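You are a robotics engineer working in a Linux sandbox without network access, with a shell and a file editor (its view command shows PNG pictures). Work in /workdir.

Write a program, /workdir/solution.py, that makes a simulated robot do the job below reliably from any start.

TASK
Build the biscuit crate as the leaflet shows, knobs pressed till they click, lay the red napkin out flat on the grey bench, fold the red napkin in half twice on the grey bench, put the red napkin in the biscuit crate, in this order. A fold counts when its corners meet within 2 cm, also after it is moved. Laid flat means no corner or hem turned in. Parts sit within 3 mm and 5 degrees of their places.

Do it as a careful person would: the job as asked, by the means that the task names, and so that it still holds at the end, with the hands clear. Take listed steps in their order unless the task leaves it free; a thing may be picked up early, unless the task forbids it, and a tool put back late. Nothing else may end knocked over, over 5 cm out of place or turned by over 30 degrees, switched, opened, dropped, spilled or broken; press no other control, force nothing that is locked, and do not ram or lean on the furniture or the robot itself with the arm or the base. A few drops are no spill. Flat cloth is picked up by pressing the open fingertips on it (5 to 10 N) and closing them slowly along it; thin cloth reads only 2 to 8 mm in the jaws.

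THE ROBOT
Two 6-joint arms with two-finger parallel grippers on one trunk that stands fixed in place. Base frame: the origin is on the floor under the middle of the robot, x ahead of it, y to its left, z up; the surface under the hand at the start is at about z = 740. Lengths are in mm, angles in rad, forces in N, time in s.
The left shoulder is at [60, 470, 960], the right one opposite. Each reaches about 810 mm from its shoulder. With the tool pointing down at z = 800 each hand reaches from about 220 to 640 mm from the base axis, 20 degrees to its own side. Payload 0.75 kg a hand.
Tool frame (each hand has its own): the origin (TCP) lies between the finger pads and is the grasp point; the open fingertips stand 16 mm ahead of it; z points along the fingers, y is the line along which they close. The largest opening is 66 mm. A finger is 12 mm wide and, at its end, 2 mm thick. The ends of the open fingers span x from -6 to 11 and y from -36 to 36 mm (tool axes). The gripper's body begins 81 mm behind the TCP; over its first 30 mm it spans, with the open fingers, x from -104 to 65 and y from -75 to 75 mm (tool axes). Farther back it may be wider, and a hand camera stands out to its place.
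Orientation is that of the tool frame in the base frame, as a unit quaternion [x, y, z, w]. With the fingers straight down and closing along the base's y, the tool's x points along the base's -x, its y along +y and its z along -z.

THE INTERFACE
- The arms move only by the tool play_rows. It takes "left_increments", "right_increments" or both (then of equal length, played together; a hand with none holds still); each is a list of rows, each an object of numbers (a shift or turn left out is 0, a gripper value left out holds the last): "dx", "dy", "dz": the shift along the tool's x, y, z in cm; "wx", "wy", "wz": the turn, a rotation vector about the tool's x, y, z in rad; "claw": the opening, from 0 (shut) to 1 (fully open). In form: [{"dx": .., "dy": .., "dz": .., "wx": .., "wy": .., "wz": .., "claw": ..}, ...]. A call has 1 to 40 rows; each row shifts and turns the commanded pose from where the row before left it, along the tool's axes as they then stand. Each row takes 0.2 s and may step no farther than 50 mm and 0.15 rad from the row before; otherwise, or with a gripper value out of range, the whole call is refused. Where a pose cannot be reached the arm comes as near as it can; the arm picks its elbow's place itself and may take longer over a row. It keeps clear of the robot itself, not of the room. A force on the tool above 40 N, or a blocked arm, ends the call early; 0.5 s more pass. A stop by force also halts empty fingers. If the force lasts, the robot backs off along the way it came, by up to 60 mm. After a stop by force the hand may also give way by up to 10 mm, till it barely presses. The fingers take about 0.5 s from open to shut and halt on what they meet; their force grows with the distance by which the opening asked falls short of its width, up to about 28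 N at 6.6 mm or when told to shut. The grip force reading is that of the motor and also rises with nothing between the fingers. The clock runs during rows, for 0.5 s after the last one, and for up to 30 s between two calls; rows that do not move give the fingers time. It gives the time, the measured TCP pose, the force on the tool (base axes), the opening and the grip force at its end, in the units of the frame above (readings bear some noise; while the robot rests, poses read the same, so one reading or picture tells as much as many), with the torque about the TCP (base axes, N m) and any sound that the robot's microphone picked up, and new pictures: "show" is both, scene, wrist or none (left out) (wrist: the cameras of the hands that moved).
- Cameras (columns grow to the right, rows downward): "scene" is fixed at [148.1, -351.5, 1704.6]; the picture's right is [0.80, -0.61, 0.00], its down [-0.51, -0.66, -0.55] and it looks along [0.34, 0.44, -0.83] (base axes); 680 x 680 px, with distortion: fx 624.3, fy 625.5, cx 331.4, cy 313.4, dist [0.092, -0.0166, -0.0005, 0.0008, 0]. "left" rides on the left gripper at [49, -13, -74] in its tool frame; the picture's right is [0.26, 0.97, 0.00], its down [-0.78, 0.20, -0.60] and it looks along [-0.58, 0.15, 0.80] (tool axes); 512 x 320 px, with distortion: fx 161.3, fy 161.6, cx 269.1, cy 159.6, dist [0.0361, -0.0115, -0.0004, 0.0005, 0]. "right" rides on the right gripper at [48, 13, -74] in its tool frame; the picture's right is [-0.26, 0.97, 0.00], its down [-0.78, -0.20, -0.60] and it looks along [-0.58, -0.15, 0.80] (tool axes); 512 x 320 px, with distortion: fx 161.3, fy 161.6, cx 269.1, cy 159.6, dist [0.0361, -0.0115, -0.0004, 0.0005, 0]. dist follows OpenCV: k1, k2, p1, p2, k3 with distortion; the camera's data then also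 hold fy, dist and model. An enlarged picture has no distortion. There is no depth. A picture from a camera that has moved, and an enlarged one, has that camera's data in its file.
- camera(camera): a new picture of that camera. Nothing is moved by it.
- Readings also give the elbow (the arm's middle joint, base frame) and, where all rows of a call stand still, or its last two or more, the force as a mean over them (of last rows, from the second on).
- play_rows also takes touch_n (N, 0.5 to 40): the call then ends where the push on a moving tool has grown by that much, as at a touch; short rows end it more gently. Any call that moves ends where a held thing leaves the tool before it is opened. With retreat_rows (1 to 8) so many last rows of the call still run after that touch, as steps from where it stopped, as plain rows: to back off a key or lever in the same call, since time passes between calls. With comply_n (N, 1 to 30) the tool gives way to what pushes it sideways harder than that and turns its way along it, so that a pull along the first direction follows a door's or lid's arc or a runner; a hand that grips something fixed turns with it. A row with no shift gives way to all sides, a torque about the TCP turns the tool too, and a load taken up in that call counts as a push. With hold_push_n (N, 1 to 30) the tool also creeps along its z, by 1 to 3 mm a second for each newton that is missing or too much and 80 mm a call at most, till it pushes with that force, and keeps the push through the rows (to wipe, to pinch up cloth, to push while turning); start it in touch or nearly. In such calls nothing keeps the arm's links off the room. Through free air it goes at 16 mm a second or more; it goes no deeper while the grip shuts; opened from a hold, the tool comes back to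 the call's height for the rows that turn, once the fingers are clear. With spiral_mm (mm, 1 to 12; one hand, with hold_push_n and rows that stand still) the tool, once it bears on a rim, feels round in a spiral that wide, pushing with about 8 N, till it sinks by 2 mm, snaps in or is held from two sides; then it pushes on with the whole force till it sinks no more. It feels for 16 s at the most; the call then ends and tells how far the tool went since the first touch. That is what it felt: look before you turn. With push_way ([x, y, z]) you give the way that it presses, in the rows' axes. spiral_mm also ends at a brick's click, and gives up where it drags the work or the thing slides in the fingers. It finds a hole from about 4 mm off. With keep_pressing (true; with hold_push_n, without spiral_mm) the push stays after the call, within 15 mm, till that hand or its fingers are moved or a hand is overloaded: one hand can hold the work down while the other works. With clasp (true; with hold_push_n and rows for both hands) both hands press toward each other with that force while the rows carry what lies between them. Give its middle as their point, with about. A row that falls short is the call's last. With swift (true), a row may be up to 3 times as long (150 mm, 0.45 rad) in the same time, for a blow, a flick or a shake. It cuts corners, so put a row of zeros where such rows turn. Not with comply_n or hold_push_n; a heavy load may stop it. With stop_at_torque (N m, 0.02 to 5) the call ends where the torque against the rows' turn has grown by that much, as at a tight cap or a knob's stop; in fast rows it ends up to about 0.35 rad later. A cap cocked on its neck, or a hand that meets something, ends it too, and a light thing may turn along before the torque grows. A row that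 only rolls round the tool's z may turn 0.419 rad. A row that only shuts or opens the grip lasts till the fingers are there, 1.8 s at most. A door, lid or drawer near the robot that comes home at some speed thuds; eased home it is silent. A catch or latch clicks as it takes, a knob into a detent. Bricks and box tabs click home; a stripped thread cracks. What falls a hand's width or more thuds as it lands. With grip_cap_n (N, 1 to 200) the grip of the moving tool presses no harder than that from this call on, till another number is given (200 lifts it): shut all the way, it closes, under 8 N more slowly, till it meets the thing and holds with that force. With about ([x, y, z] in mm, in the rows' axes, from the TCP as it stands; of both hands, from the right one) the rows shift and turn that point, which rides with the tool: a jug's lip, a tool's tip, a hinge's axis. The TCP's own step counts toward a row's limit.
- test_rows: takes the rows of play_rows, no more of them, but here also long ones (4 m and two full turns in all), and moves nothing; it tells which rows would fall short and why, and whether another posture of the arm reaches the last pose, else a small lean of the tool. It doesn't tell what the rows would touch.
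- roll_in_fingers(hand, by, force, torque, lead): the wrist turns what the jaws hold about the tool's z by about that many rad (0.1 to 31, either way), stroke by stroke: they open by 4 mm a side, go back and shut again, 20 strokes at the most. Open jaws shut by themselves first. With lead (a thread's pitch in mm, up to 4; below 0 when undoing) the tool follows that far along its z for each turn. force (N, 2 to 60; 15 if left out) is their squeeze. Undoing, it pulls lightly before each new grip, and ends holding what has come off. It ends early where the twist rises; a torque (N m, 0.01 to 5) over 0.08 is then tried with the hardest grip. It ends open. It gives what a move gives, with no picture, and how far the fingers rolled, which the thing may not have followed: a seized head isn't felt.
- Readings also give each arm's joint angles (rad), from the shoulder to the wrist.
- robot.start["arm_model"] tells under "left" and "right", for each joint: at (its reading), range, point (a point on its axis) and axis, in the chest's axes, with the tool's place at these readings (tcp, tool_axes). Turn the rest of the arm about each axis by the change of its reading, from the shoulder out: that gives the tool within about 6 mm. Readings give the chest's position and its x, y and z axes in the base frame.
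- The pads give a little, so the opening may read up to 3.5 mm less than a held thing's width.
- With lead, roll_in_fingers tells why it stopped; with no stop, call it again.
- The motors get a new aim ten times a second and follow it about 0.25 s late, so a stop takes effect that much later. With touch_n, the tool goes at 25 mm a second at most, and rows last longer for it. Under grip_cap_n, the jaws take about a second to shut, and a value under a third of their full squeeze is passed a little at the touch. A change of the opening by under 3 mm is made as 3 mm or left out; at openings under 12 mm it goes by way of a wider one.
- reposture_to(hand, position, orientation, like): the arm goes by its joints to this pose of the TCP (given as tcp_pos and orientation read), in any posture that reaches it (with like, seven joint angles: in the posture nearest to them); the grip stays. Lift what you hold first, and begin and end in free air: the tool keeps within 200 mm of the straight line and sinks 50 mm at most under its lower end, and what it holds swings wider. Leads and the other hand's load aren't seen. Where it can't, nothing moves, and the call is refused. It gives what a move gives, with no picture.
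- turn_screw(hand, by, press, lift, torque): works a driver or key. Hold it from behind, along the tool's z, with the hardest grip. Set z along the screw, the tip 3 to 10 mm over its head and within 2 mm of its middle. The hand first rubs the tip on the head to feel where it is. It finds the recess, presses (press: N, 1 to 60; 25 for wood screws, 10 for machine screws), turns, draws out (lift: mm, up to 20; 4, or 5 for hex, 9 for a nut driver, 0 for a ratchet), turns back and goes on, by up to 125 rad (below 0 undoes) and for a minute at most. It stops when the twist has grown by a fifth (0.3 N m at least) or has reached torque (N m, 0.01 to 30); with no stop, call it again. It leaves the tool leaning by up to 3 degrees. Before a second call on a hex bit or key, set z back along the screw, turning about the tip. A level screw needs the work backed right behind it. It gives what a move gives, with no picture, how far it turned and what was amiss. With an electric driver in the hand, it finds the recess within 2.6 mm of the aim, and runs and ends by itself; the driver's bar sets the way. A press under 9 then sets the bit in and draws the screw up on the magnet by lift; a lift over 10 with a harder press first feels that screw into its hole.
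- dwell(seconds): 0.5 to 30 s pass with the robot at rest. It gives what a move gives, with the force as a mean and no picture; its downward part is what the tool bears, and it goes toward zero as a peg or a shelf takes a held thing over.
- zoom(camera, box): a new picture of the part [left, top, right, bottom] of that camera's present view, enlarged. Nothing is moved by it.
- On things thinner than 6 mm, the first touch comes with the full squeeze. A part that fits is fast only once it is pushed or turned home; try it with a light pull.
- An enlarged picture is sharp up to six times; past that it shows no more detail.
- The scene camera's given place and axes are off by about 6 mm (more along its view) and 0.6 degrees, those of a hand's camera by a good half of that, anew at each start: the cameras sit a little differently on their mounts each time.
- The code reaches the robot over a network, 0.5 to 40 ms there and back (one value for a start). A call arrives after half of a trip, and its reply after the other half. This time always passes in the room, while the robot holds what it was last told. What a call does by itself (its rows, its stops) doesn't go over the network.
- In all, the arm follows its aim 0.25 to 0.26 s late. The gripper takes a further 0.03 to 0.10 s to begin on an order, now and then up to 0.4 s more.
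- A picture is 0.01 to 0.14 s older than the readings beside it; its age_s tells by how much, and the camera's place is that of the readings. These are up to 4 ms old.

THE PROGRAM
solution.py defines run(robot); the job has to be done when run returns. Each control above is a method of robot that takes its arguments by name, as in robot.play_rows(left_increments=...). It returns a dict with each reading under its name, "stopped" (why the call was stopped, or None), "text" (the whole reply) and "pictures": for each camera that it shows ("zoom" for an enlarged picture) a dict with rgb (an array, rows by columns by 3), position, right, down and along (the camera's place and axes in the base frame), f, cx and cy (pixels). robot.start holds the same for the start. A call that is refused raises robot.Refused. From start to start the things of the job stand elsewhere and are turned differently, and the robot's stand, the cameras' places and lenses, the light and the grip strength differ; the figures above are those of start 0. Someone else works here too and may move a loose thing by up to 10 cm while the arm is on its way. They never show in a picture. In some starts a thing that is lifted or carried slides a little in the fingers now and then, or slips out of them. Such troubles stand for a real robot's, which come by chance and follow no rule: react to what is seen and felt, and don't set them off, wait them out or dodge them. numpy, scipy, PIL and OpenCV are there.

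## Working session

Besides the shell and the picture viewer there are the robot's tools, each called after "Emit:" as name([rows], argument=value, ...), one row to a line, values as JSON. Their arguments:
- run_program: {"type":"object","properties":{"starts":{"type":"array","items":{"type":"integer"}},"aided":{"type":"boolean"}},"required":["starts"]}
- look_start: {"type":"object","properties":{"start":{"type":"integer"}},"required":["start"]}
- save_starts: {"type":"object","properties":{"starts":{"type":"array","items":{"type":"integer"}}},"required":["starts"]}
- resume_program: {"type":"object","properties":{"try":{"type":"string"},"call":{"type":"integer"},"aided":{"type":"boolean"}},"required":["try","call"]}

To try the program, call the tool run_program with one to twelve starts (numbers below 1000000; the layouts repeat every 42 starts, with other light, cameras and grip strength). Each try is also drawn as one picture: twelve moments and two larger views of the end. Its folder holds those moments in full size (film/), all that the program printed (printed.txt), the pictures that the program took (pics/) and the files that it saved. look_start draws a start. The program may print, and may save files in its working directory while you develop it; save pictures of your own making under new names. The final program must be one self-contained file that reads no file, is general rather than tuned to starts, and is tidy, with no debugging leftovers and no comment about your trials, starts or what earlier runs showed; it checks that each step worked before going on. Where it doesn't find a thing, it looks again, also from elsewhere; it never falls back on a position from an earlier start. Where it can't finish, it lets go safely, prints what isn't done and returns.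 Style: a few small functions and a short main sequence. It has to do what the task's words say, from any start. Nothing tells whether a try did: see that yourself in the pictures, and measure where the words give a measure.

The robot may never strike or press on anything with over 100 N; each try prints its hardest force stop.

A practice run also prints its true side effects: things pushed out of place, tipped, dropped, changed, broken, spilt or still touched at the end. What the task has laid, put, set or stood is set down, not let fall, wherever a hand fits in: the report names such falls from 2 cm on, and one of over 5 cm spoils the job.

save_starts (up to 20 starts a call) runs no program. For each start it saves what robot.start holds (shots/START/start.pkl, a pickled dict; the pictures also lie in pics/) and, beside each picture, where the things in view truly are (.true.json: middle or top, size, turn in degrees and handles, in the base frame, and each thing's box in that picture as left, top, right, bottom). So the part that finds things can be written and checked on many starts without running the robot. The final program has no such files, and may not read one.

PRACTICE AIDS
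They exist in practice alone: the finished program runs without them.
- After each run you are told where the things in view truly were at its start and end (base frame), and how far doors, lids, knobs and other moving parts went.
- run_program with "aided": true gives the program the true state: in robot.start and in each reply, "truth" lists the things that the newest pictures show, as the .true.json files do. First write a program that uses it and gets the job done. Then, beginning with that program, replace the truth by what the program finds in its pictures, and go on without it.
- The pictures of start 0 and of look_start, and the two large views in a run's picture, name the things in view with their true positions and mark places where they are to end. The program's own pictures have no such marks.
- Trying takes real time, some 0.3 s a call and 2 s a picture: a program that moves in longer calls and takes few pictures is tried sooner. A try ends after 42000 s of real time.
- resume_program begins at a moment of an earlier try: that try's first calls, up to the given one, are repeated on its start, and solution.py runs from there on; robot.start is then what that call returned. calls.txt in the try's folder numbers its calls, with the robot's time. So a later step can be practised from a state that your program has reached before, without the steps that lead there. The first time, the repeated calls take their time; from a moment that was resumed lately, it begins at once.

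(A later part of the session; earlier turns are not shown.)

```bash
cd /workdir && cat lib/l_napkin.py lib/m_hold.py lib/n_flat.py lib/dev.py
```

```text
# ---------------------------------------------------------------- seeing the napkin

SIDE, CHECK, STRIPE = 327.0, 38.5, 12.0  # the napkin's side, and the pitch and width of its pale stripes
DOT = 1.5                                # mm to a pixel of the map
MAP = np.stack(np.meshgrid(np.arange(190, 730, DOT), np.arange(-700, 380, DOT), [BENCH + 1]), -1)[:, :, 0]


def weave(u, v):
    """The dye at a point, measured from the napkin's white corner: 0 is white or off the napkin, 1 is red."""
    inside = (np.minimum(u, v) > 0) & (np.maximum(u, v) < SIDE)
    return np.float32(inside * (0.5 * (u % CHECK > STRIPE) + 0.5 * (v % CHECK > STRIPE)))


def disc(radius):
    return cv2.getStructuringElement(cv2.MORPH_ELLIPSE, (2 * int(radius / DOT) + 1,) * 2)


def sample(chart, points):
    """The values of a map at a sheet of points."""
    return cv2.remap(np.float32(chart), np.float32((points[..., :2] - MAP[0, 0, :2]) / DOT), None, cv2.INTER_LINEAR)


def patch(T, half):
    """A square sheet of points round the origin of T, one for each pixel."""
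    span = np.arange(-int(half / DOT), int(half / DOT) + 1) * DOT
    return apply(T, np.stack(np.meshgrid(span, span, [0]), -1)[:, :, 0])


def unlike(dye, free, pattern, weights):
    """For each place of a pattern on a map, how much they differ where the view is free, and how much of the view is free."""
    over = lambda chart, kernel: cv2.filter2D(np.float32(chart), -1, np.float32(kernel), borderType=cv2.BORDER_CONSTANT)
    seen = np.maximum(over(free, weights), 1e-3)
    squares = over(free * dye ** 2, weights) - 2 * over(free * dye, weights * pattern) + over(free, weights * pattern ** 2)
    return np.sqrt(np.maximum(squares, 0) / seen), seen / weights.sum()


class Look:
    """The bench as it would look from straight above: its dye, where the view is free, and where the napkin is."""

    def __init__(self, cell, picture, eye):
        at = np.float32(picture.project(MAP, eye) - 0.5)
        flat = lambda image: cv2.remap(np.float32(image), at, None, cv2.INTER_LINEAR)
        hidden = (paint(cell.things, lambda p: picture.project(p, eye), eye, tuple(picture.size)) >= 0) | (picture.likeness("robot") > 0.5)
        self.free = flat(~ndimage.binary_dilation(ndimage.binary_opening(hidden, iterations=2), iterations=3)) > 0.99
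        self.dye = flat(picture.likeness("pink") + picture.likeness("red")) * self.free / 2
        cloth = (self.dye > 0.25) & (cv2.dilate(np.uint8(self.dye > 0.75), disc(14)) > 0)
        labels = ndimage.label(cv2.morphologyEx(np.uint8(cloth), cv2.MORPH_CLOSE, disc(9)))[0]
        self.mask = ndimage.binary_fill_holes(labels == 1 + np.argmax(np.bincount(labels.ravel(), minlength=2)[1:]))
        self.points = MAP[self.mask]
        self.area = len(self.points) * DOT ** 2
        self.picture, self.eye = picture, eye

    def outline(self):
        pixels = max(cv2.findContours(np.uint8(self.mask), cv2.RETR_EXTERNAL, cv2.CHAIN_APPROX_NONE)[0], key=len)[:, 0]
        return ndimage.gaussian_filter1d(MAP[pixels[:, 1], pixels[:, 0]], 2, axis=0, mode="wrap")

    def corners(self):
        """The napkin's own corners that lie open on the bench, the clearest first: how unlike the pattern each is,
        its pose (x and y along its hems), and its number in the round of four."""
        window = ndimage.find_objects(cv2.dilate(np.uint8(self.mask), disc(45)))[0]
        trials = []
        for number, angle in itertools.product(range(4), range(0, 360, 4)):
            local = patch(frame(R=turn(Z, -angle)), 58)
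            depth = local[..., :2].min(-1)
            weights = (depth > -13) * ramp(np.linalg.norm(local, axis=-1), 58, 30)
            uv = (local - [SIDE / 2, SIDE / 2, 0]) @ turn(Z, 90 * number).T + SIDE / 2
            pattern = cv2.GaussianBlur(weave(uv[..., 0], uv[..., 1]), (0, 0), 1.2)
            differs, seen = unlike(self.dye[window], self.free[window], pattern, weights)
            trials.append(np.where(seen > 0.85, differs, 1))
        least, which = np.min(trials, axis=0), np.argmin(trials, axis=0)
        best = (least < 0.2) & (least == ndimage.minimum_filter(least, int(60 / DOT)))
        found = [(float(d), frame(p, turn(Z, 4 * (k % 90))), k // 90) for d, p, k in zip(least[best], MAP[window][best], which[best])]
        return sorted(found, key=lambda corner: corner[0])

    def squares(self):
        """The middles of the whole red squares."""
        _, _, stats, middles = cv2.connectedComponentsWithStats(np.uint8(self.mask & (self.dye > 0.75)), connectivity=4)
        share = stats[:, 4] * (DOT / (CHECK - STRIPE)) ** 2
        return MAP[0, 0, :2] + DOT * middles[(share > 0.55) & (share < 1.45)]

    def edge(self, point, inward):
        """Where the napkin begins along a line through a point; None if it does not begin near there."""
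        steps = np.arange(-36, 37.0)
        line_up = apply(frame(point, turn(Z, inward)), np.stack(np.meshgrid(steps, np.arange(-13, 14), [0]), -1)[:, :, 0])
        cloth = (2 * (sample(self.dye, line_up).mean(0) > 0.2) - 1) * (sample(self.free, line_up).mean(0) > 0.5)
        at = np.argmin(np.cumsum(cloth))
        if 8 <= at < len(steps) - 9 and cloth[at - 8:at].mean() < -0.5 < 0.5 < cloth[at + 1:at + 9].mean():
            return point + (steps[at] + 0.5) * level(inward)

    def box(self):
        """The four corners of the napkin as it lies: near right, far right, far left, near left."""
        points = np.c_[cv2.boxPoints(cv2.minAreaRect(np.float32(self.points[:, :2]))), [BENCH + 1] * 4]
        points = points[[np.argmax(points @ level(wrap(heading(points[1] - points[0]), 90) + a)) for a in (-135, -45, 45, 135)]]
        corners = points.copy()
        for i, side in itertools.product(range(4), (-1, 1)):
            along, across = (unit(points[(i + k) % 4] - points[i]) for k in (side, -side))
            found = self.edge(points[i] + 30 * along + 8 * across, heading(across))
            corners[i] += 0 if found is None else (found - points[i]) @ across * across
        return corners


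def grid_of(places):
    """Numbers the middles of red squares by row and column, from 0. Also gives the grid's two steps."""
    steps = (places[:, None] - places).reshape(-1, 2) @ [1, 1j]
    axes = turn(Z, np.degrees(np.angle((steps[np.abs(np.abs(steps) - CHECK) < 5] ** 4).sum())) / 4)[:2, :2]
    checks = places @ axes / CHECK
    numbers = np.round(checks - np.angle(np.exp(2j * np.pi * checks).sum(0)) / (2 * np.pi))
    return numbers - numbers.min(0), CHECK * axes.T


def lies_flat(look):
    """Whether all the napkin's squares are to be seen, in their rows, and no corner or hem is missing round them."""
    places = look.squares()
    log('   squares', len(places), 'area', look.area / SIDE ** 2)
    if len(places) != 64:
        return False
    numbers, steps = grid_of(places)
    bends = places - numbers @ steps
    uv = np.stack(np.meshgrid(*[np.arange(-9, SIDE + 9, DOT)] * 2, indexing="ij"), -1)
    pattern, seen = weave(uv[..., 0], uv[..., 1]), []
    for flips in itertools.product((0, 1), repeat=2):
        checks = (uv - (CHECK + STRIPE) / 2) / CHECK
        checks = np.where(flips, 7 - checks, checks)
        weights = np.exp(-2.5 * np.linalg.norm(checks[..., None, :] - numbers, axis=-1))
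        seen.append(sample(look.dye, checks @ steps + weights @ bends / weights.sum(-1, keepdims=True)))
    dye = min(seen, key=lambda chart: np.abs(chart - pattern).mean())
    missing = cv2.distanceTransform(np.uint8((dye < 0.15) & (cv2.blur(pattern, (3, 3)) > 0.2)), cv2.DIST_L2, 5).max() * DOT
    log('   flat: ripple', float(np.ptp(bends, axis=0).max()), 'missing', float(missing), numbers.max(0))
    return numbers.max() == 7 and np.ptp(bends, axis=0).max() < 20 and missing < 6.5


def look_with(cell, arm, middle, half):
    """A look at a square of the bench with a hand's camera, or with the scene camera."""
    picture, eye = cell.views([np.r_[middle[:2], BENCH] + block([-half, half], [-half, half], [0])], [arm] if arm else [], not arm)[0]
    look = Look(cell, picture, eye.T)
    draw_look(look, middle, half)
    return look


def look_down(cell, arms=None, middle=(460, -100), half=360):
    """Takes the hands out of the way and looks at the napkin with the scene camera."""
    park(*(cell.arms if arms is None else arms))
    return look_with(cell, None, np.array(middle, float), half)


# ---------------------------------------------------------------- holding the napkin
# A stance is a tool pose as six numbers that can be blended: the place of the fingertips,
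# the hand's lean (a level rotation vector) and its turn about the upright (degrees).

TIPS = frame([3.75, 0, TIP])             # the middle of the fingers' ends, in the tool's frame
HOVER = BENCH + 115
SHUT = [0, 40]
LEANS = np.arange(-0.72, 0.73, 0.08)
DEPTH = 30.0                             # how much of the napkin's edge a hand takes


def side_of(arm):
    return 1 if arm.side == "left" else -1


def across(inward):
    """The way from the right hand to the left one, where they hold one edge with the cloth toward a heading."""
    return level(inward + 90) * np.sign(level(inward + 90) @ [-0.3, 1, 0])


def tipped(toward, angle):
    """The lean that takes the hand's body toward a level direction."""
    return angle * np.cross(Z, toward)[:2]


def posed(stance):
    return frame(stance[:3], rotation([*stance[3:5], 0]) @ pointing_down(stance[5])) @ inv(TIPS)


def within_roll(arm, point, yaw, limit=180):
    """The turn about the upright as the wrist has to reach it, with the hand at a point."""
    waist = heading(point - arm.shoulder)
    return waist + np.clip(wrap(yaw - waist), -limit, limit)


def stance_of(arm):
    axes, point = arm.goal[:3, :3], (arm.goal @ TIPS)[:3, 3]
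    lean = unit(np.cross(-Z, axes[:, 2])) * np.arccos(np.clip(-axes[2, 2], -1, 1))
    return np.r_[point, lean[:2], within_roll(arm, point, heading(-rotation(-lean) @ axes[:, 0]))]


def moved(arm, by):
    return stance_of(arm) + np.r_[by, 0, 0, 0]


def eased(arm, stance):
    """The stance with the hand leaning back toward its shoulder as far as the arm needs."""
    def effort(tilt):
        q = arm.posture(posed(stance + tilt * back))
        return np.inf if q is None else strain(q) + 3 * tilt ** 2
    back = np.r_[0, 0, 0, np.cross(level(heading(stance[:3] - arm.shoulder)), Z)]
    return stance + min(np.arange(0, 1.4, 0.06), key=effort) * back


def holding(arm, point, inward, lean=(0, 0)):
    """A stance with the fingertips at a point and the inner finger toward a heading."""
    return eased(arm, np.r_[point, lean, within_roll(arm, np.array(point), inward - 90 * arm.inner, 160)])


def glide(routes, step=14.0, rest=1, width=None, **options):
    """Takes one or both hands through their stances, in step with each other."""
    paths = {arm: [stance_of(arm)] for arm in routes}
    for stops in zip(*routes.values()):
        changes = [np.abs(stop - path[-1]) for stop, path in zip(stops, paths.values())]
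        count = 1 + int(max(max(np.linalg.norm(d[:3]) / step, np.hypot(*d[3:5]) / 0.08, d[5] / 6) for d in changes))
        for stop, path in zip(stops, paths.values()):
            path += list(np.linspace(path[-1], stop, count + 1)[1:])
    return play({arm: [posed(s) for s in path[1:] + path[-1:] * rest] for arm, path in paths.items()}, width, **options)


def bear(arms, force):
    """Has the fingertips, which rest on something, press on it with this force."""
    aims = {}
    for arm in arms:
        start, arm.goal = arm.aim, shifted(arm.goal, (arm.pose[2, 3] - arm.goal[2, 3]) * Z)
        arm.aims([arm.goal], False)
        step = gap(start, arm.leaning(-force * Z))
        aims[arm] = [nudged(start, k * step) for k in (0, 0.25, 0.5, 0.75, 1, 1)]
    send({arm: [arm.goal] for arm in arms}, aims)


def touch_down(stances, width, force):
    glide({arm: [stance + [0, 0, 12, 0, 0, 0]] for arm, stance in stances.items()}, width=width)
    for arm in stances:
        arm.settle()
    glide({arm: [stance - [0, 0, 5, 0, 0, 0]] for arm, stance in stances.items()}, step=3)
    bear(stances, force)


def lift_off(arms, height, width=None):
    for arm in arms:
        arm.trim = np.zeros(6)
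    play({arm: [shifted(arm.goal, k ** 1.6 * height * Z) for k in np.linspace(0.2, 1, 6)] for arm in arms}, width)


def footing(cell, arm, spot, inward, opening, inners=(1, -1), leans=LEANS):
    """The easiest way to set both fingertips on the bench round a spot, in line with a heading:
    its cost, the stance, and which finger is ahead."""
    hand, room_over, ways = hand_points(opening), cell.room_over, [(np.inf, None, 0)]
    for inner, lean in itertools.product(inners, leans):
        stance = np.r_[spot[:2], BENCH + 2 + 5 * abs(lean), lean * level(inward)[:2], within_roll(arm, spot, inward - 90 * inner)]
        cost = 4 * lean ** 2 + column(arm, posed(stance), HOVER)[0]
        if cost < ways[-1][0] and room_over(apply(posed(stance), hand[hand[:, 2] < -5])) > 8:
            ways.append((cost, stance, inner))
    return ways[-1]


def shut_along(ways, opening):
    """Shuts the fingers of each hand while the hand goes along a heading, so that the finger ahead stays where it is."""
    shut = np.array([0.25, 0.5, 0.75, 1, 1, 1, 1])
    paths = {arm: [shifted(arm.goal, k * opening / 2 * level(way)) for k in shut] for arm, way in ways.items()}
    if not play(paths, np.where(opening * (1 - shut) < 14, SHUT[0], opening * (1 - shut)), False, grip_cap_n=SHUT[1]):
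        play({arm: [arm.goal] * 2 for arm in ways}, SHUT[0], False)


def scoop(cell, hems, depth=DEPTH, layers=1, inners=None, splay=None):
    """Takes the napkin by a place on its edge for each hand (given with the heading into the cloth): one finger pins it,
    the other slides in from the bench and pushes the edge up against the first. Unless all hands hold, all let go."""
    def plan(arm, point, inners):
        inward = hems[arm][1]
        leans = LEANS if splay is None else [-splay * across(inward) @ level(inward + 90) * side_of(arm)]
        cost, stance, arm.inner = footing(cell, arm, point + (depth / 2 - 7) * level(inward), inward, depth + 16, inners, leans)
        log('  plan', arm.side, cost, stance, arm.inner)
        if stance is None:
            raise Failed(f"the napkin is out of the {arm.side} arm's reach")
        return stance + np.r_[0, 0, 0, tipped(-level(inward), 1.3 * (layers - 1) / (depth + 16)), 0]

    stances = {arm: plan(arm, hems[arm][0], [inners[arm]] if inners else (1, -1)) for arm in hems}
    for arm, stance in stances.items():
        swing_over(arm, posed(stance + np.r_[0, 0, 0, 0, 0, 0]), HOVER)
    glide({arm: [stance + [0, 0, 55, 0, 0, 0]] for arm, stance in stances.items()}, 20, 2, OPENING)
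    edges = {arm: look_with(cell, arm, hem[0], 60).edge(*hem) for arm, hem in hems.items()}
    log('  edges', *hems.values(), *edges.values())
    if all(edge is not None for edge in edges.values()):
        touch_down({arm: plan(arm, edge, [arm.inner]) for arm, edge in edges.items()}, depth + 16, 3)
        peek(hems, 'press')
        shut_along({arm: inward for arm, (_, inward) in hems.items()}, depth + 16)
        w = [arm.width for arm in hems]
        lift_off(hems, 16, SHUT[0])
        log('  SCOOPED', depth, w, [arm.width for arm in hems]); peek(hems, 'up')
        if all(arm.width > 1 for arm in hems):
            return True
        let_go(*hems)
    back_off(hems)
    return False


def has_cloth(arms):
    return all(arm.width > 0.5 for arm in arms)


def back_off(arms):
    glide({arm: [eased(arm, moved(arm, max(HOVER - 15 - stance_of(arm)[2], 0) * Z))] for arm in arms}, 20, 0)


def let_go(*arms, height=9):
    """Lowers what the hands hold to the bench, and opens them away from the cloth."""
    glide({arm: [moved(arm, (BENCH + height - stance_of(arm)[2]) * Z)] for arm in arms}, 8)
    outward = {arm: -arm.inner * level(stance_of(arm)[5] + 90) for arm in arms}
    glide({arm: [eased(arm, moved(arm, 12 * outward[arm]))] for arm in arms}, 4, 2, 40)
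    glide({arm: [eased(arm, moved(arm, 30 * outward[arm] + 15 * Z))] for arm in arms}, 8, 0)
    back_off(arms)


def slide(cell, arm, spot, by):
    """Sets the shut fingertips on a spot of the napkin and draws it over the bench."""
    _, stance, arm.inner = footing(cell, arm, spot, heading(spot - arm.shoulder) + 90, 0)
    swing_over(arm, posed(stance), HOVER)
    touch_down({arm: stance + [0, 0, 2, 0, 0, 0]}, 0, 1.5)
    glide({arm: [moved(arm, by)]}, 4)
    lift_off([arm], HOVER - BENCH - 15)


# ---------------------------------------------------------------- laying the napkin flat

BRINK, NEAR_HEM = 252.0, 278.0             # the bench begins before the one; the napkin is laid behind the other
INSET = 26.0                             # a corner is held this far along its hem
SPAN = SIDE - INSET - DEPTH - 6          # how far apart the hands are when they hold two corners of one hem


def by_corner(T, along=INSET):
    """The places on a corner's two hems where it can be taken, each with the heading into the cloth."""
    return [(apply(T, along * hem), heading(T[:3, :3] @ inward)) for hem, inward in ((X, Y), (Y, X))]


def hardship(cell, arm, hem):
    return footing(cell, arm, hem[0] + (DEPTH / 2 - 7) * level(hem[1]), hem[1], DEPTH + 16)[0] + 10 * (hem[0][0] - 16 * level(hem[1])[0] < BRINK)


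def take_best(cell, offers):
    """Of offers (cost, arm, place on the napkin's edge), takes the one that is easiest. Gives the arm, or None."""
    rated = [(cost + hardship(cell, arm, hem) + cell.chance.uniform(0, 0.7), arm, hem) for cost, arm, hem in offers]
    cost, arm, hem = min(rated, key=lambda offer: offer[0], default=(np.inf, None, None))
    log('take best', cost, arm and arm.side, hem)
    return arm if cost < 9 and scoop(cell, {arm: hem}, DEPTH + cell.chance.uniform(0, 8)) else None


def edge_offers(look, arms):
    """Places all round the napkin's outline, the outermost the cheapest."""
    outline, middle = look.outline(), look.points.mean(0)
    far = np.linalg.norm(outline - middle, axis=1)
    picks = np.flatnonzero(far == ndimage.maximum_filter1d(far, 25, mode="wrap"))
    inward = lambda p: heading(look.points[np.linalg.norm(look.points - p, axis=1) < 45].mean(0) - p)
    return [(5 - 3 * far[i] / far.max(), arm, (outline[i], inward(outline[i]))) for i in np.union1d(picks, np.arange(0, len(far), 60)) for arm in arms]


def corner_offers(corners, arms):
    return [(40 * max(differs - 0.13, 0), arm, hem) for differs, T, _ in corners for hem in by_corner(T) for arm in arms]


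def hang(arm):
    """Lifts the napkin till it hangs free from one hand."""
    now = stance_of(arm)
    inward = now[5] + 90 * arm.inner
    glide({arm: [holding(arm, [min(now[0], 590), now[1], z], inward) for z in (BENCH + 200, BENCH + 445)]}, 22)


def trail(arm, start, end):
    """Lowers the hanging napkin at one place and draws it out toward another, so that its lowest corner lies open behind."""
    start, end = np.r_[start, BENCH], np.r_[end, BENCH]
    inward, now = heading(start - end), stance_of(arm)
    over = holding(arm, start + 445 * Z, inward)
    glide({arm: [holding(arm, [now[0], max(now[1], min(start[1], -190)), now[2]], now[5] + 90 * arm.inner), over]}, 22, 4)
    glide({arm: [holding(arm, start + k * (end - start) + up * Z, inward) for k, up in ((0, 400), (0.13, 360), (1, 120))]})


def straight_run(look, T, hem):
    """How far a corner's hem runs straight along the napkin's outline."""
    outline = apply(inv(T), look.outline())
    along = outline[np.abs(outline @ (X + Y - hem)) < 7] @ hem
    along = np.sort(np.r_[20, along[along > 20], np.inf])
    return along[np.argmax(np.diff(along) > 14)]


def both_at(hands, x, up, inward, half=SPAN / 2, toe=0):
    """Stances for two hands side by side, the cloth leaving them toward a heading."""
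    return {arm: holding(arm, [x, side_of(arm) * half, BENCH + up], inward - side_of(arm) * toe * np.cos(np.radians(inward))) for arm in hands}


def carry(stops, **options):
    return glide({arm: [stop[arm] for stop in stops] for arm in stops[0]}, **options)


def lift_both(cell):
    glide({arm: [eased(arm, moved(arm, max(BENCH + 110 - stance_of(arm)[2], 0) * Z))] for arm in cell.arms}, rest=0)


def lay_out(cell, toe):
    """Hangs the napkin from the two corners that the hands hold, and brushes it down onto the bench toward the robot."""
    at = lambda *stops: [both_at(cell.arms, x, up, 0, toe=toe) for x, up in stops]
    lift_both(cell)
    carry(at((480, 330), (640, 320)), step=24, rest=4)
    nap(cell.robot, 'hang2')
    carry(at((635, 285), (555, 255), (465, 205), (375, 115), (325, 50), (NEAR_HEM + DEPTH, 14)), step=12)
    let_go(*cell.arms)


def next_corner(cell, holder):
    """With one corner in a hand, gets a neighbouring one into the other. The opposite corner trails behind; held beside that one,
    the napkin hangs with one of its other corners lowest, and laid down, it shows that corner."""
    other, side = next(arm for arm in cell.arms if arm is not holder), side_of(holder)
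    park(other)
    hang(holder)
    trail(holder, (345, -115 * side), (560, 200 * side))
    nap(cell.robot, 'kite')
    for _ in range(3):
        look = look_down(cell, [other])
        tails = [T for _, T, _ in look.corners() if np.linalg.norm(T[:3, 3] - stance_of(holder)[:3]) > 340]
        runs = [(min(straight_run(look, T, hem) - 22, 110), T, k) for T in tails[:1] for k, hem in enumerate((X, Y))]
        log('runs', [r[0] for r in runs])
        offers = [((110 - run) / 20, other, by_corner(T, max(run, 55))[k]) for run, T, k in runs if run > 35]
        if not has_cloth([holder]) or not offers:
            return False
        if take_best(cell, offers):
            break
    else:
        return False
    at = lambda *stops: [both_at(cell.arms, x, up, 180, 148, 50) for x, up in stops]
    lift_both(cell)
    carry(at((400, 290), (290, 275)), step=20, rest=3)
    carry(at((290, 225), (420, 130), (560, 30)))
    nap(cell.robot, 'tri')
    let_go(other)
    for _ in range(3):
        near = [corner for corner in look_down(cell, [other]).corners() if corner[1][0, 3] < 400]
        near = sorted(near, key=lambda corner: corner[1][0, 3])[:1]
        if not has_cloth([holder]) or not near:
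            return False
        if take_best(cell, corner_offers(near, [other])):
            return True
    return False


def take_hem(cell, corners):
    """Takes two corners that lie open at the ends of one hem, one with each hand."""
    offers = []
    for (_, left, _), (_, right, _) in itertools.permutations(corners, 2):
        across = left[:3, 3] - right[:3, 3]
        if 270 < np.linalg.norm(across) < SIDE + 15 and across[1] > 0.65 * np.linalg.norm(across):
            hems = [max(by_corner(T), key=lambda hem: (hem[0] - T[:3, 3]) @ way) for T, way in ((left, -across), (right, across))]
            if all(abs(level(inward) @ unit(across)) < 0.45 for _, inward in hems) and level(hems[0][1]) @ level(hems[1][1]) > 0:
                offers.append((sum(map(hardship, [cell] * 2, cell.arms, hems)) - level(hems[0][1])[0] + cell.chance.uniform(0, 1), hems))
    cost, hems = min(offers, key=lambda offer: offer[0], default=(np.inf, None))
    log('take hem', cost, hems)
    return None if cost > 12 else scoop(cell, dict(zip(cell.arms, hems)))


def lay_flat(cell):
    """Works on the napkin, however it lies, till it is flat."""
    for _ in range(14):
        look = look_down(cell)
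        nap(cell.robot, 'round')
        if lies_flat(look):
            return look
        corners = look.corners()
        log('CORNERS', [(round(d, 2), T[:2, 3].round(), round(heading(T[:, 0])), n) for d, T, n in corners])
        taken = take_hem(cell, corners) if look.area > 0.56 * SIDE ** 2 else None
        if taken is None:
            holder = take_best(cell, corner_offers(corners, cell.arms) + edge_offers(look, cell.arms))
            if holder and next_corner(cell, holder):
                lay_out(cell, 45)
            elif holder:
                let_go(holder)
        elif taken:
            lay_out(cell, 0)
    raise Failed("the napkin is not laid flat")


import time, pickle, os
np.set_printoptions(precision=1, suppress=True, linewidth=200)
LOG = open('log.txt', 'w')
CLOCK = [0.0, 0]
def log(*a):
    print('%4.0f #%d' % tuple(CLOCK), *['%.2f' % x if isinstance(x, float) else x for x in a], file=LOG); LOG.flush()
class Spy:
    def __init__(s, robot): s.r = robot; s.start = robot.start; s.Refused = robot.Refused
    def __getattr__(s, n):
        f = getattr(s.r, n)
        def g(**k):
            CLOCK[1] += 1
            r = f(**k)
            if 'clock' in r: CLOCK[0] = r['clock']
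            if r.get('stopped'): log('   STOP', n, r['stopped'][:150])
            for l in r.get('text', '').split('\n'):
                if 'sound' in l or 'hear' in l: log('   SOUND', l[:150])
            return r
        return g
def rep(a, tag=''):
    g = gap(a.goal, a.pose)
    log(tag, a.side[0], 'p', a.pose[:3, 3], 'err', g[:3], np.degrees(g[3:]), 'F', a.force, 'w', a.width)
def truths(robot, cam='scene'):
    return robot.camera(camera=cam).get('truth', [])
def truth(robot, name, cam='scene'):
    return [t for t in truths(robot, cam) if t['name'] == name]
def true_frame(t,z=740,dyaw=90):
    return frame([*t['centre'][:2],z],turn(Z,t['yaw']+dyaw))
def deg(g): return np.r_[g[:3], np.degrees(g[3:])]
def draw(name, views, things, others=()):
    ims=[]
    for pic, eye in views:
        im = pic.rgb.copy()
        for t in things:
            pts,px,n,free=visible_edges(t,list(things)+[o for o in others if o not in things],pic,eye.T,False)
            for p,f in zip(px,free):
                x,y=p.astype(int); im[y:y+2,x:x+2]=(0,255,255) if f else (0,0,255)
        k=400/im.shape[0]
        ims.append(cv2.resize(im,None,fx=k,fy=k,interpolation=cv2.INTER_AREA if k<1 else cv2.INTER_CUBIC))
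    cv2.imwrite('v%04d_%s.jpg' % (CLOCK[1], name), np.hstack(ims)[..., ::-1])
def checkpoint(cell, name):
    import copy
    r = cell.robot
    for o in (cell, cell.scene, *cell.arms, *[a.camera for a in cell.arms]): o.robot = None
    shapes = {id(globals()[n]): n for n in ('BASE', 'RAIL', 'RED', 'CREAM', 'GREEN', 'KNOB', 'RACK')}
    state = dict(call=CLOCK[1], scene_eye=cell.scene_eye, things=[(t.T, shapes[id(t.shape)], cell.built.get(t)) for t in cell.things],
                 arms=[{k: v for k, v in a.__dict__.items() if k not in ('camera', 'robot', 'holding')} for a in cell.arms], start=r.start)
    for o in (cell, cell.scene, *cell.arms, *[a.camera for a in cell.arms]): o.robot = r
    pickle.dump(state, open(name + '.pkl', 'wb')); log('CHECKPOINT', name)
def restore(robot, path, call=None):
    state = pickle.load(open(path, 'rb')); now = robot.start
    robot.start = state['start']; CLOCK[1] = call or state['call']
    cell = Cell(robot); cell.scene_eye = state['scene_eye']
    for a, d in zip(cell.arms, state['arms']): a.__dict__.update(d)
    if call:
        now = robot.dwell(seconds=0.5)
        for a in cell.arms:
            a.read(now); a.goal, a.q, a.aim, a.at, a.trim = a.pose, a.joints, a.told(a.joints), a.joints, np.zeros(6)
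    for T, n, place in state['things']:
        t = Guess(T, globals()[n]); cell.things.append(t)
        if place is not None: cell.built[t] = place
        if n == 'BASE': cell.base = t
        if n == 'RACK': cell.rack = t
    return cell
def draw_look(look, middle, half, name='look', marks=()):
    h = half * 1.15; n = 330 if half > 120 else 200
    xs = middle[0] + np.linspace(h, -h, n); ys = middle[1] + np.linspace(h, -h, n)
    P = np.stack(np.broadcast_arrays(xs[:, None], ys[None, :], 741.), -1)
    im = cv2.remap(look.picture.rgb, (look.picture.project(P, look.eye) - 0.5).astype(np.float32), None, cv2.INTER_LINEAR)
    px = lambda p: (int((middle[1] + h - p[1]) * (n - 1) / (2 * h)), int((middle[0] + h - p[0]) * (n - 1) / (2 * h)))
    for T in marks:
        if np.ndim(T) == 1: cv2.circle(im, px(T), 3, (0, 0, 255), 1)
        else:
            for d in (X, Y): cv2.line(im, px(T[:3, 3]), px(apply(T, 30 * d)), (0, 0, 255), 1)
    cv2.imwrite(('v%04d_%s.jpg' if half > 120 or PEEK[0] else 'h%04d_%s.jpg') % (CLOCK[1], name), im[..., ::-1])
    p = look.picture
    if not marks: pickle.dump(dict(rgb=p.rgb, f=p.f, centre=p.centre, eye=look.eye, white=p.white, middle=middle, half=half), open('v%04d_%s.pkl' % (CLOCK[1], name), 'wb'))
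def snap(arm, at, tag, half=55):
    pic = arm.camera.shoot(arm.camera.box_round(np.asarray(at) + block([-half, half], [-half, half], [0, 25]), arm.eye(arm.joints), 0))
    cv2.imwrite('p%04d_%s.jpg' % (CLOCK[1], tag), pic.rgb[..., ::-1])
def gaps(robot, tag):
    t = nap(robot, tag)
    if t:
        C = np.array(t['own_corners'])
        log('      gaps', [round(float(np.linalg.norm(C[i] - C[j]))) for i, j in ((0, 1), (0, 2), (0, 3), (1, 2), (1, 3), (2, 3))])
def nap(robot, tag='', box=None):
    r = robot.camera(camera='scene')
    if tag in ('hang2', 'end') or tag[:1] == '!': cv2.imwrite('v%04d_s_%s.jpg' % (CLOCK[1], tag), np.asarray(r['pictures']['scene']['rgb'])[..., ::-1])
    for t in r.get('truth', []):
        if 'napkin' in t['name']:
            log('   NAP', tag, np.array(t['own_corners']).astype(int).tolist(), t['lies_open'], t['top_z']); return t
PEEK = [False]
def peek(arms, tag, half=40):
    if PEEK[0]:
        for a in arms: snap(a, stance_of(a)[:3] - 8 * Z, tag + a.side[0], half); rep(a, '    ' + tag)
```

```bash
cd /workdir && cat exp/z.py exp/z2.py exp/z3.py; echo ------; cat exp/r3.py; echo -----; cat exp/r4.py; echo ----; cat exp/prelude.py; echo ---; cat exp/e9.py; cat exp/g1.py
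```

```text
def zoomed(cell, at, tag, half=200):
    pic = cell.scene.shoot(cell.scene.box_round(np.asarray(at) + block([-half, half], [-half, half], [0]), cell.scene_eye, 0))
    cv2.imwrite('p%04d_%s.jpg' % (CLOCK[1], tag), pic.rgb[..., ::-1])


def bar(cell, middle, inward, half, up, splay=0):
    """Stances for both hands on the two sides of a point, the cloth leaving them toward a heading."""
    outward = {arm: side_of(arm) * across(inward) for arm in cell.arms}
    return {arm: holding(arm, np.r_[middle[:2], BENCH + up] + half * way, inward, tipped(way, splay)) for arm, way in outward.items()}


def free_end(cell, middle, inward, width):
    """The left and right corner of the napkin's end that lies on the bench, as the hands' cameras see them."""
    corners = []
    for arm in cell.arms:
        outward = side_of(arm) * across(inward)
        guess = np.r_[middle[:2], BENCH + 1] + width / 2 * outward
        look = look_with(cell, arm, guess + 20 * level(inward) - 15 * outward, 75)
        end = look.edge(guess - 22 * outward, inward)
        side = None if end is None else look.edge(end + 22 * outward + 25 * level(inward), heading(-outward))
        log('  free end', guess, end, side)
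        if side is None:
            return None
        corners.append(side - 25 * level(inward))
    return np.array(corners)


def fold(cell, ends, middle, inward, layers, inset, splay, inners):
    left, right = ends
    L, R = cell.arms
    way, width = unit(left - right), np.linalg.norm(left - right)
    if not scoop(cell, {L: (left - inset * way, heading(way) - 90), R: (right + inset * way, heading(way) - 90)}, DEPTH, layers, inners, splay or None):
        return False
    gaps(cell.robot, 'scooped')
    half = width / 2 - inset - 2
    at = lambda *stops: [bar(cell, middle + along * level(inward), inward, half, up, splay) for along, up in stops]
    carry([bar(cell, (left + right) / 2 + (DEPTH + along) * level(heading(way) - 90), heading(way) - 90, half, up, splay) for along, up in ((40, 110), (130, 290))]
          + at((40, 325), (-25, 320)), step=20, rest=5)
    gaps(cell.robot, 'hang'); zoomed(cell, middle + 840 * Z, 'hang', 260)
    carry(at((-20, 285), (55, 255), (140, 205), (200, 145)), step=12, rest=2)
    gaps(cell.robot, 'half'); zoomed(cell, middle + 80 * level(inward) + 740 * Z, 'half', 260)
    end = free_end(cell, middle, inward, width)
    if end is not None:
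        middle, inward = end.mean(0), heading(end[0] - end[1]) - 90
        log('  end', end.ravel(), inward)
    carry(at((150, 150), (100, 110), (58, 55), (DEPTH + 4, 24), (DEPTH, 14)), step=10, rest=2)
    gaps(cell.robot, 'over'); [rep(a, '  over') for a in cell.arms]; peek(cell.arms, 'over')
    let_go(L, R, height=8 + layers)
    return True


def corner_near(cell, guess, inward, outward):
    """The corner of the napkin near a point, as any of the cameras sees it; the point itself if none does."""
    for arm in (cell.left, None, cell.right):
        look = look_with(cell, arm, guess + 20 * level(inward) - 15 * outward, 75)
        end = look.edge(guess - 22 * outward, inward)
        side = None if end is None else look.edge(end + 22 * outward + 25 * level(inward), heading(-outward))
        log('  corner', arm and arm.side, guess, end, side)
        if side is not None:
            return side - 25 * level(inward)
    return guess


def take_end(cell, left, right, inset, layers, inners, splay=None):
    way = unit(left - right)
    hems = {cell.left: (left - inset * way, heading(way) - 90), cell.right: (right + inset * way, heading(way) - 90)}
    return scoop(cell, hems, DEPTH + 2 * (layers - 1), layers, inners, splay)


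def release(cell):
    gaps(cell.robot, 'over'); [rep(a, '  over') for a in cell.arms]; peek(cell.arms, 'over')
    play({a: [a.goal] * 3 for a in cell.arms}, 60); gaps(cell.robot, 'open'); peek(cell.arms, 'open')
    back_off(cell.arms)


def fold_one(cell, look):
    L, R = cell.arms
    C = look.box(); log('corners', C.ravel())
    SHUT[:] = 2.4, 200
    if not take_end(cell, C[3], C[0], INSET, 1, {L: 1, R: 1}): return False
    gaps(cell.robot, 'scooped')
    half, start, middle, inward = SIDE / 2 - INSET - 2, heading(C[3] - C[0]) - 90, np.array([432, -135, BENCH + 1]), 90
    at = lambda *stops: [bar(cell, middle + along * level(inward), inward, half, up) for along, up in stops]
    carry([bar(cell, (C[3] + C[0]) / 2 + along * level(start), start, half, up) for along, up in ((70, 110), (160, 290))]
          + at((40, 325), (-25, 320)), step=20, rest=5)
    gaps(cell.robot, 'hang')
    carry(at((-20, 285), (55, 255), (140, 205), (200, 145)), step=12, rest=2)
    gaps(cell.robot, 'half')
    left, right = (corner_near(cell, middle + side * SIDE / 2 * across(inward), inward, side * across(inward)) for side in (1, -1))
    middle, inward = (left + right) / 2, heading(left - right) - 90
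    log('  end', left, right, inward)
    carry(at((155, 145), (100, 110), (62, 60), (45, 28)), step=10, rest=2)
    release(cell)
    return True


def fold_two(cell, look):
    L, R = cell.arms
    C = look.box(); log('corners', C.ravel())
    SHUT[:] = 4.2, 200
    if not take_end(cell, C[3], C[0], 28, 2, {L: -1, R: 1}, 0.33): return False
    gaps(cell.robot, 'scooped')
    half, inward = np.linalg.norm(C[3] - C[0]) / 2 - 29, heading(C[1] - C[0])
    end = C[1] + (half + 29) * across(inward)
    carry([bar(cell, end - back * level(inward), inward, half, up, 0.33) for back, up in ((260, 70), (165, 130), (95, 108), (57, 62), (43, 34))], step=12, rest=2)
    release(cell)
    return True


def run(robot):
    robot = Spy(robot)
    cell = restore(robot, '/workdir/runs/039_start3/flat.pkl'); L, R = cell.arms
    cell.room_over = relief(cell.things)
    look = look_down(cell, None, (440, 0), 260); gaps(robot, 'flat')
    fold_one(cell, look)
    look = look_down(cell, None, (440, -50), 260); gaps(robot, 'fold1'); zoomed(cell, look.points.mean(0), 'fold1')
    checkpoint(cell, 'fold1')
    PEEK[0] = True
    fold_two(cell, look)
    look = look_down(cell, None, (480, -50), 200); gaps(robot, 'fold2'); zoomed(cell, look.points.mean(0), 'fold2', 120)
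    checkpoint(cell, 'fold2')
------


def run(robot):
    robot = Spy(robot)
    cell = restore(robot, '/workdir/runs/039_start3/flat.pkl'); L, R = cell.arms
    cell.room_over = relief(cell.things)
    SHUT[:] = 2.6, 200
    look = look_down(cell, None, (440, 0), 260); gaps(robot, 'flat')
    C = look.box(); way = unit(C[3] - C[0]); inward = heading(way) - 90
    if not scoop(cell, {L: (C[3] - INSET * way, inward), R: (C[0] + INSET * way, inward)}, DEPTH, 1, {L: 1, R: 1}): return
    gaps(robot, 'scooped')
    end = (C[1] + C[2]) / 2
    at = lambda *stops: [bar(cell, end - back * level(inward), inward, 135, up) for back, up in stops]
    carry(at((260, 70), (165, 135), (95, 110), (55, 60), (40, 30)), step=12, rest=2); gaps(robot, 'over'); log(L.width, R.width)
    PEEK[0] = True; peek(cell.arms, 'over')
    play({a: [a.goal] * 3 for a in cell.arms}, 60); gaps(robot, 'open')
    peek(cell.arms, 'open'); PEEK[0] = False
    back_off(cell.arms); look = look_down(cell, None, (440, 0), 260); gaps(robot, 'end')
    zoomed(cell, look.points.mean(0), 'fold1')
-----


def run(robot):
    robot = Spy(robot)
    cell = restore(robot, '/workdir/runs/039_start3/flat.pkl', 455); L, R = cell.arms
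    cell.room_over = relief(cell.things)
    SHUT[:] = 4.2, 200
    look = look_with(cell, None, np.array([440., 0]), 260); gaps(robot, 'strip')
    C = look.box(); log(C.ravel()); inward = heading(C[0] + C[1] - C[2] - C[3])
    start, end = 0.55 * C[2] + 0.45 * C[3], 0.55 * C[1] + 0.45 * C[0]
    PEEK[0] = True
    if not scoop(cell, {L: (start, inward)}, 34, 2): return
    gaps(robot, 'scooped')
    at = lambda *stops: [{L: holding(L, np.r_[end[:2], BENCH + up] - back * level(inward), inward)} for back, up in stops]
    carry(at((260, 70), (165, 130)), step=12); gaps(robot, 'top'); zoomed(cell, look.points.mean(0), 'top')
    carry(at((95, 108), (57, 62), (42, 34)), step=12, rest=2); gaps(robot, 'over'); log(L.width, stance_of(L))
    peek([L], 'over'); zoomed(cell, look.points.mean(0), 'over')
    play({L: [L.goal] * 3}, 60); gaps(robot, 'open')
    peek([L], 'open'); PEEK[0] = False
    back_off([L]); look = look_down(cell, None, (480, -50), 200); gaps(robot, 'end')
    zoomed(cell, look.points.mean(0), 'fold2', 120)
    checkpoint(cell, 'fold2')
----


def true_corners(robot, look, tag='', least=0.7):
    t = nap(robot, tag)
    C = np.array(t['own_corners']) if t else np.zeros((0, 3))
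    out = []
    for s, T in look.corners():
        d = np.linalg.norm(C - T[:3, 3], axis=1) if len(C) else [0]
        if s > least: log('    corner %.2f' % s, T[:2, 3], heading(T[:, 0]), 'true', int(np.argmin(d)), min(d))
        if min(d) < 22 and s > least: out.append((s, T, int(np.argmin(d))))
    return out


def take_corner(cell, arm, corner, opening=36, inset=26, spin=0, side=0, force=6):
    spot = corner @ frame([inset, side, 0], turn(Z, spin))
    pose = hover(cell, arm, spot, opening)
    return pinch(arm, pose, opening, force)


def push_base(cell, arm, to):
    T = cell.base.T
    p = apply(T, [0, 145, 0]); p[2] = BENCH + 3
    yaw = 90
    R = pointing_down(yaw, 32 if arm is cell.left else -32, -90)
    best = min((tips_at(p, R @ turn(Z, f)) for f in (0, 180)), key=lambda P: column(arm, P, 850)[0])
    swing_over(arm, best, 850)
    arm.move(best, width=66, step=10, rest=1)
    goal = shifted(best, np.r_[to, p[2]] - p)
    arm.move(goal, step=10, rest=1); arm.move(shifted(goal, 20 * Y)); arm.rise(870)


def prelude(robot):
    cell = Cell(robot); L, R = cell.arms
    park(R); park(L)
    parts = survey(cell)
    calibrate(cell, L, cell.base); park(L); calibrate(cell, R, cell.base)
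    target = np.array([440, -230, BENCH])
    eye_on(R, target)
    look = look_at(cell, [R], target)
    A = true_corners(robot, look, 'start')[0][1]
    for opening, inset in ((36, 26), (50, 40), (60, 50)):
        if take_corner(cell, R, A, opening, inset): break
        R.rise(850)
    carry({R: [tip_of(R) + 200 * Z, [560, -480, 1160], [620, -480, 1130], [620, -200, 765]]}); nap(robot, 'aside')
    let_go(R); carry({R: [[450, -380, 950]]}); nap(robot, 'aside')
    watch_from(cell, 150)
    hold = frame([-PITCH, -PITCH, 45], pointing_down(0))
    for _ in range(6):
        before = cell.base.T
        left = np.array([385, -385, BENCH]) - before[:3, 3]
        if np.linalg.norm(left) < 25: break
        step = left * min(1, 170 / np.linalg.norm(left))
        if before[0, 3] > 410: step = np.array([left[0], -40, 0])
        goal = frame(before[:3, 3] + step, turn(Z, -6))
        swing_over(R, before @ hold, 860)
        R.move(before @ hold, width=46, step=10, rest=1); R.grip(0, 4)
        R.play([T @ hold for T in line(R.goal @ inv(hold), goal, step=7)]); R.relax(); R.grip(46); R.rise(860)
        cell.place_crate(frame((R.pose @ inv(hold))[:3, 3] * [1, 1, 0] + BENCH * Z, turn(Z, 0)))
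        if cell.base.T[1, 3] < -150: park(L); watch_from(cell, -170)
        find_crate(cell); log('base', cell.base.T[:2, 3], heading(cell.base.T[:, 0]))
    return cell
---


def run(robot):
    robot = Spy(robot)
    cell = Cell(robot); L, R = cell.arms
    park(R); park(L)
    parts = survey(cell)
    calibrate(cell, L, cell.base); park(L); calibrate(cell, R, cell.base)
    try:
        watch_from(cell, -110)
        move_crate(cell, L, CRATE_AT)
        build_walls(cell, parts)
        checkpoint(cell, 'walls')
        fit_knobs(cell)
    except Failed as e:
        log('FAILED', e); print('FAILED', e); return
    park(L)
    checkpoint(cell, 'knobs')


def run(robot):
    robot = Spy(robot)
    cell = restore(robot, '/workdir/runs/020_start3/swapped.pkl'); L, R = cell.arms
    cell.room_over = relief(cell.things)
    lay_flat(cell); gaps(robot, 'flat')
    checkpoint(cell, 'flat')
```

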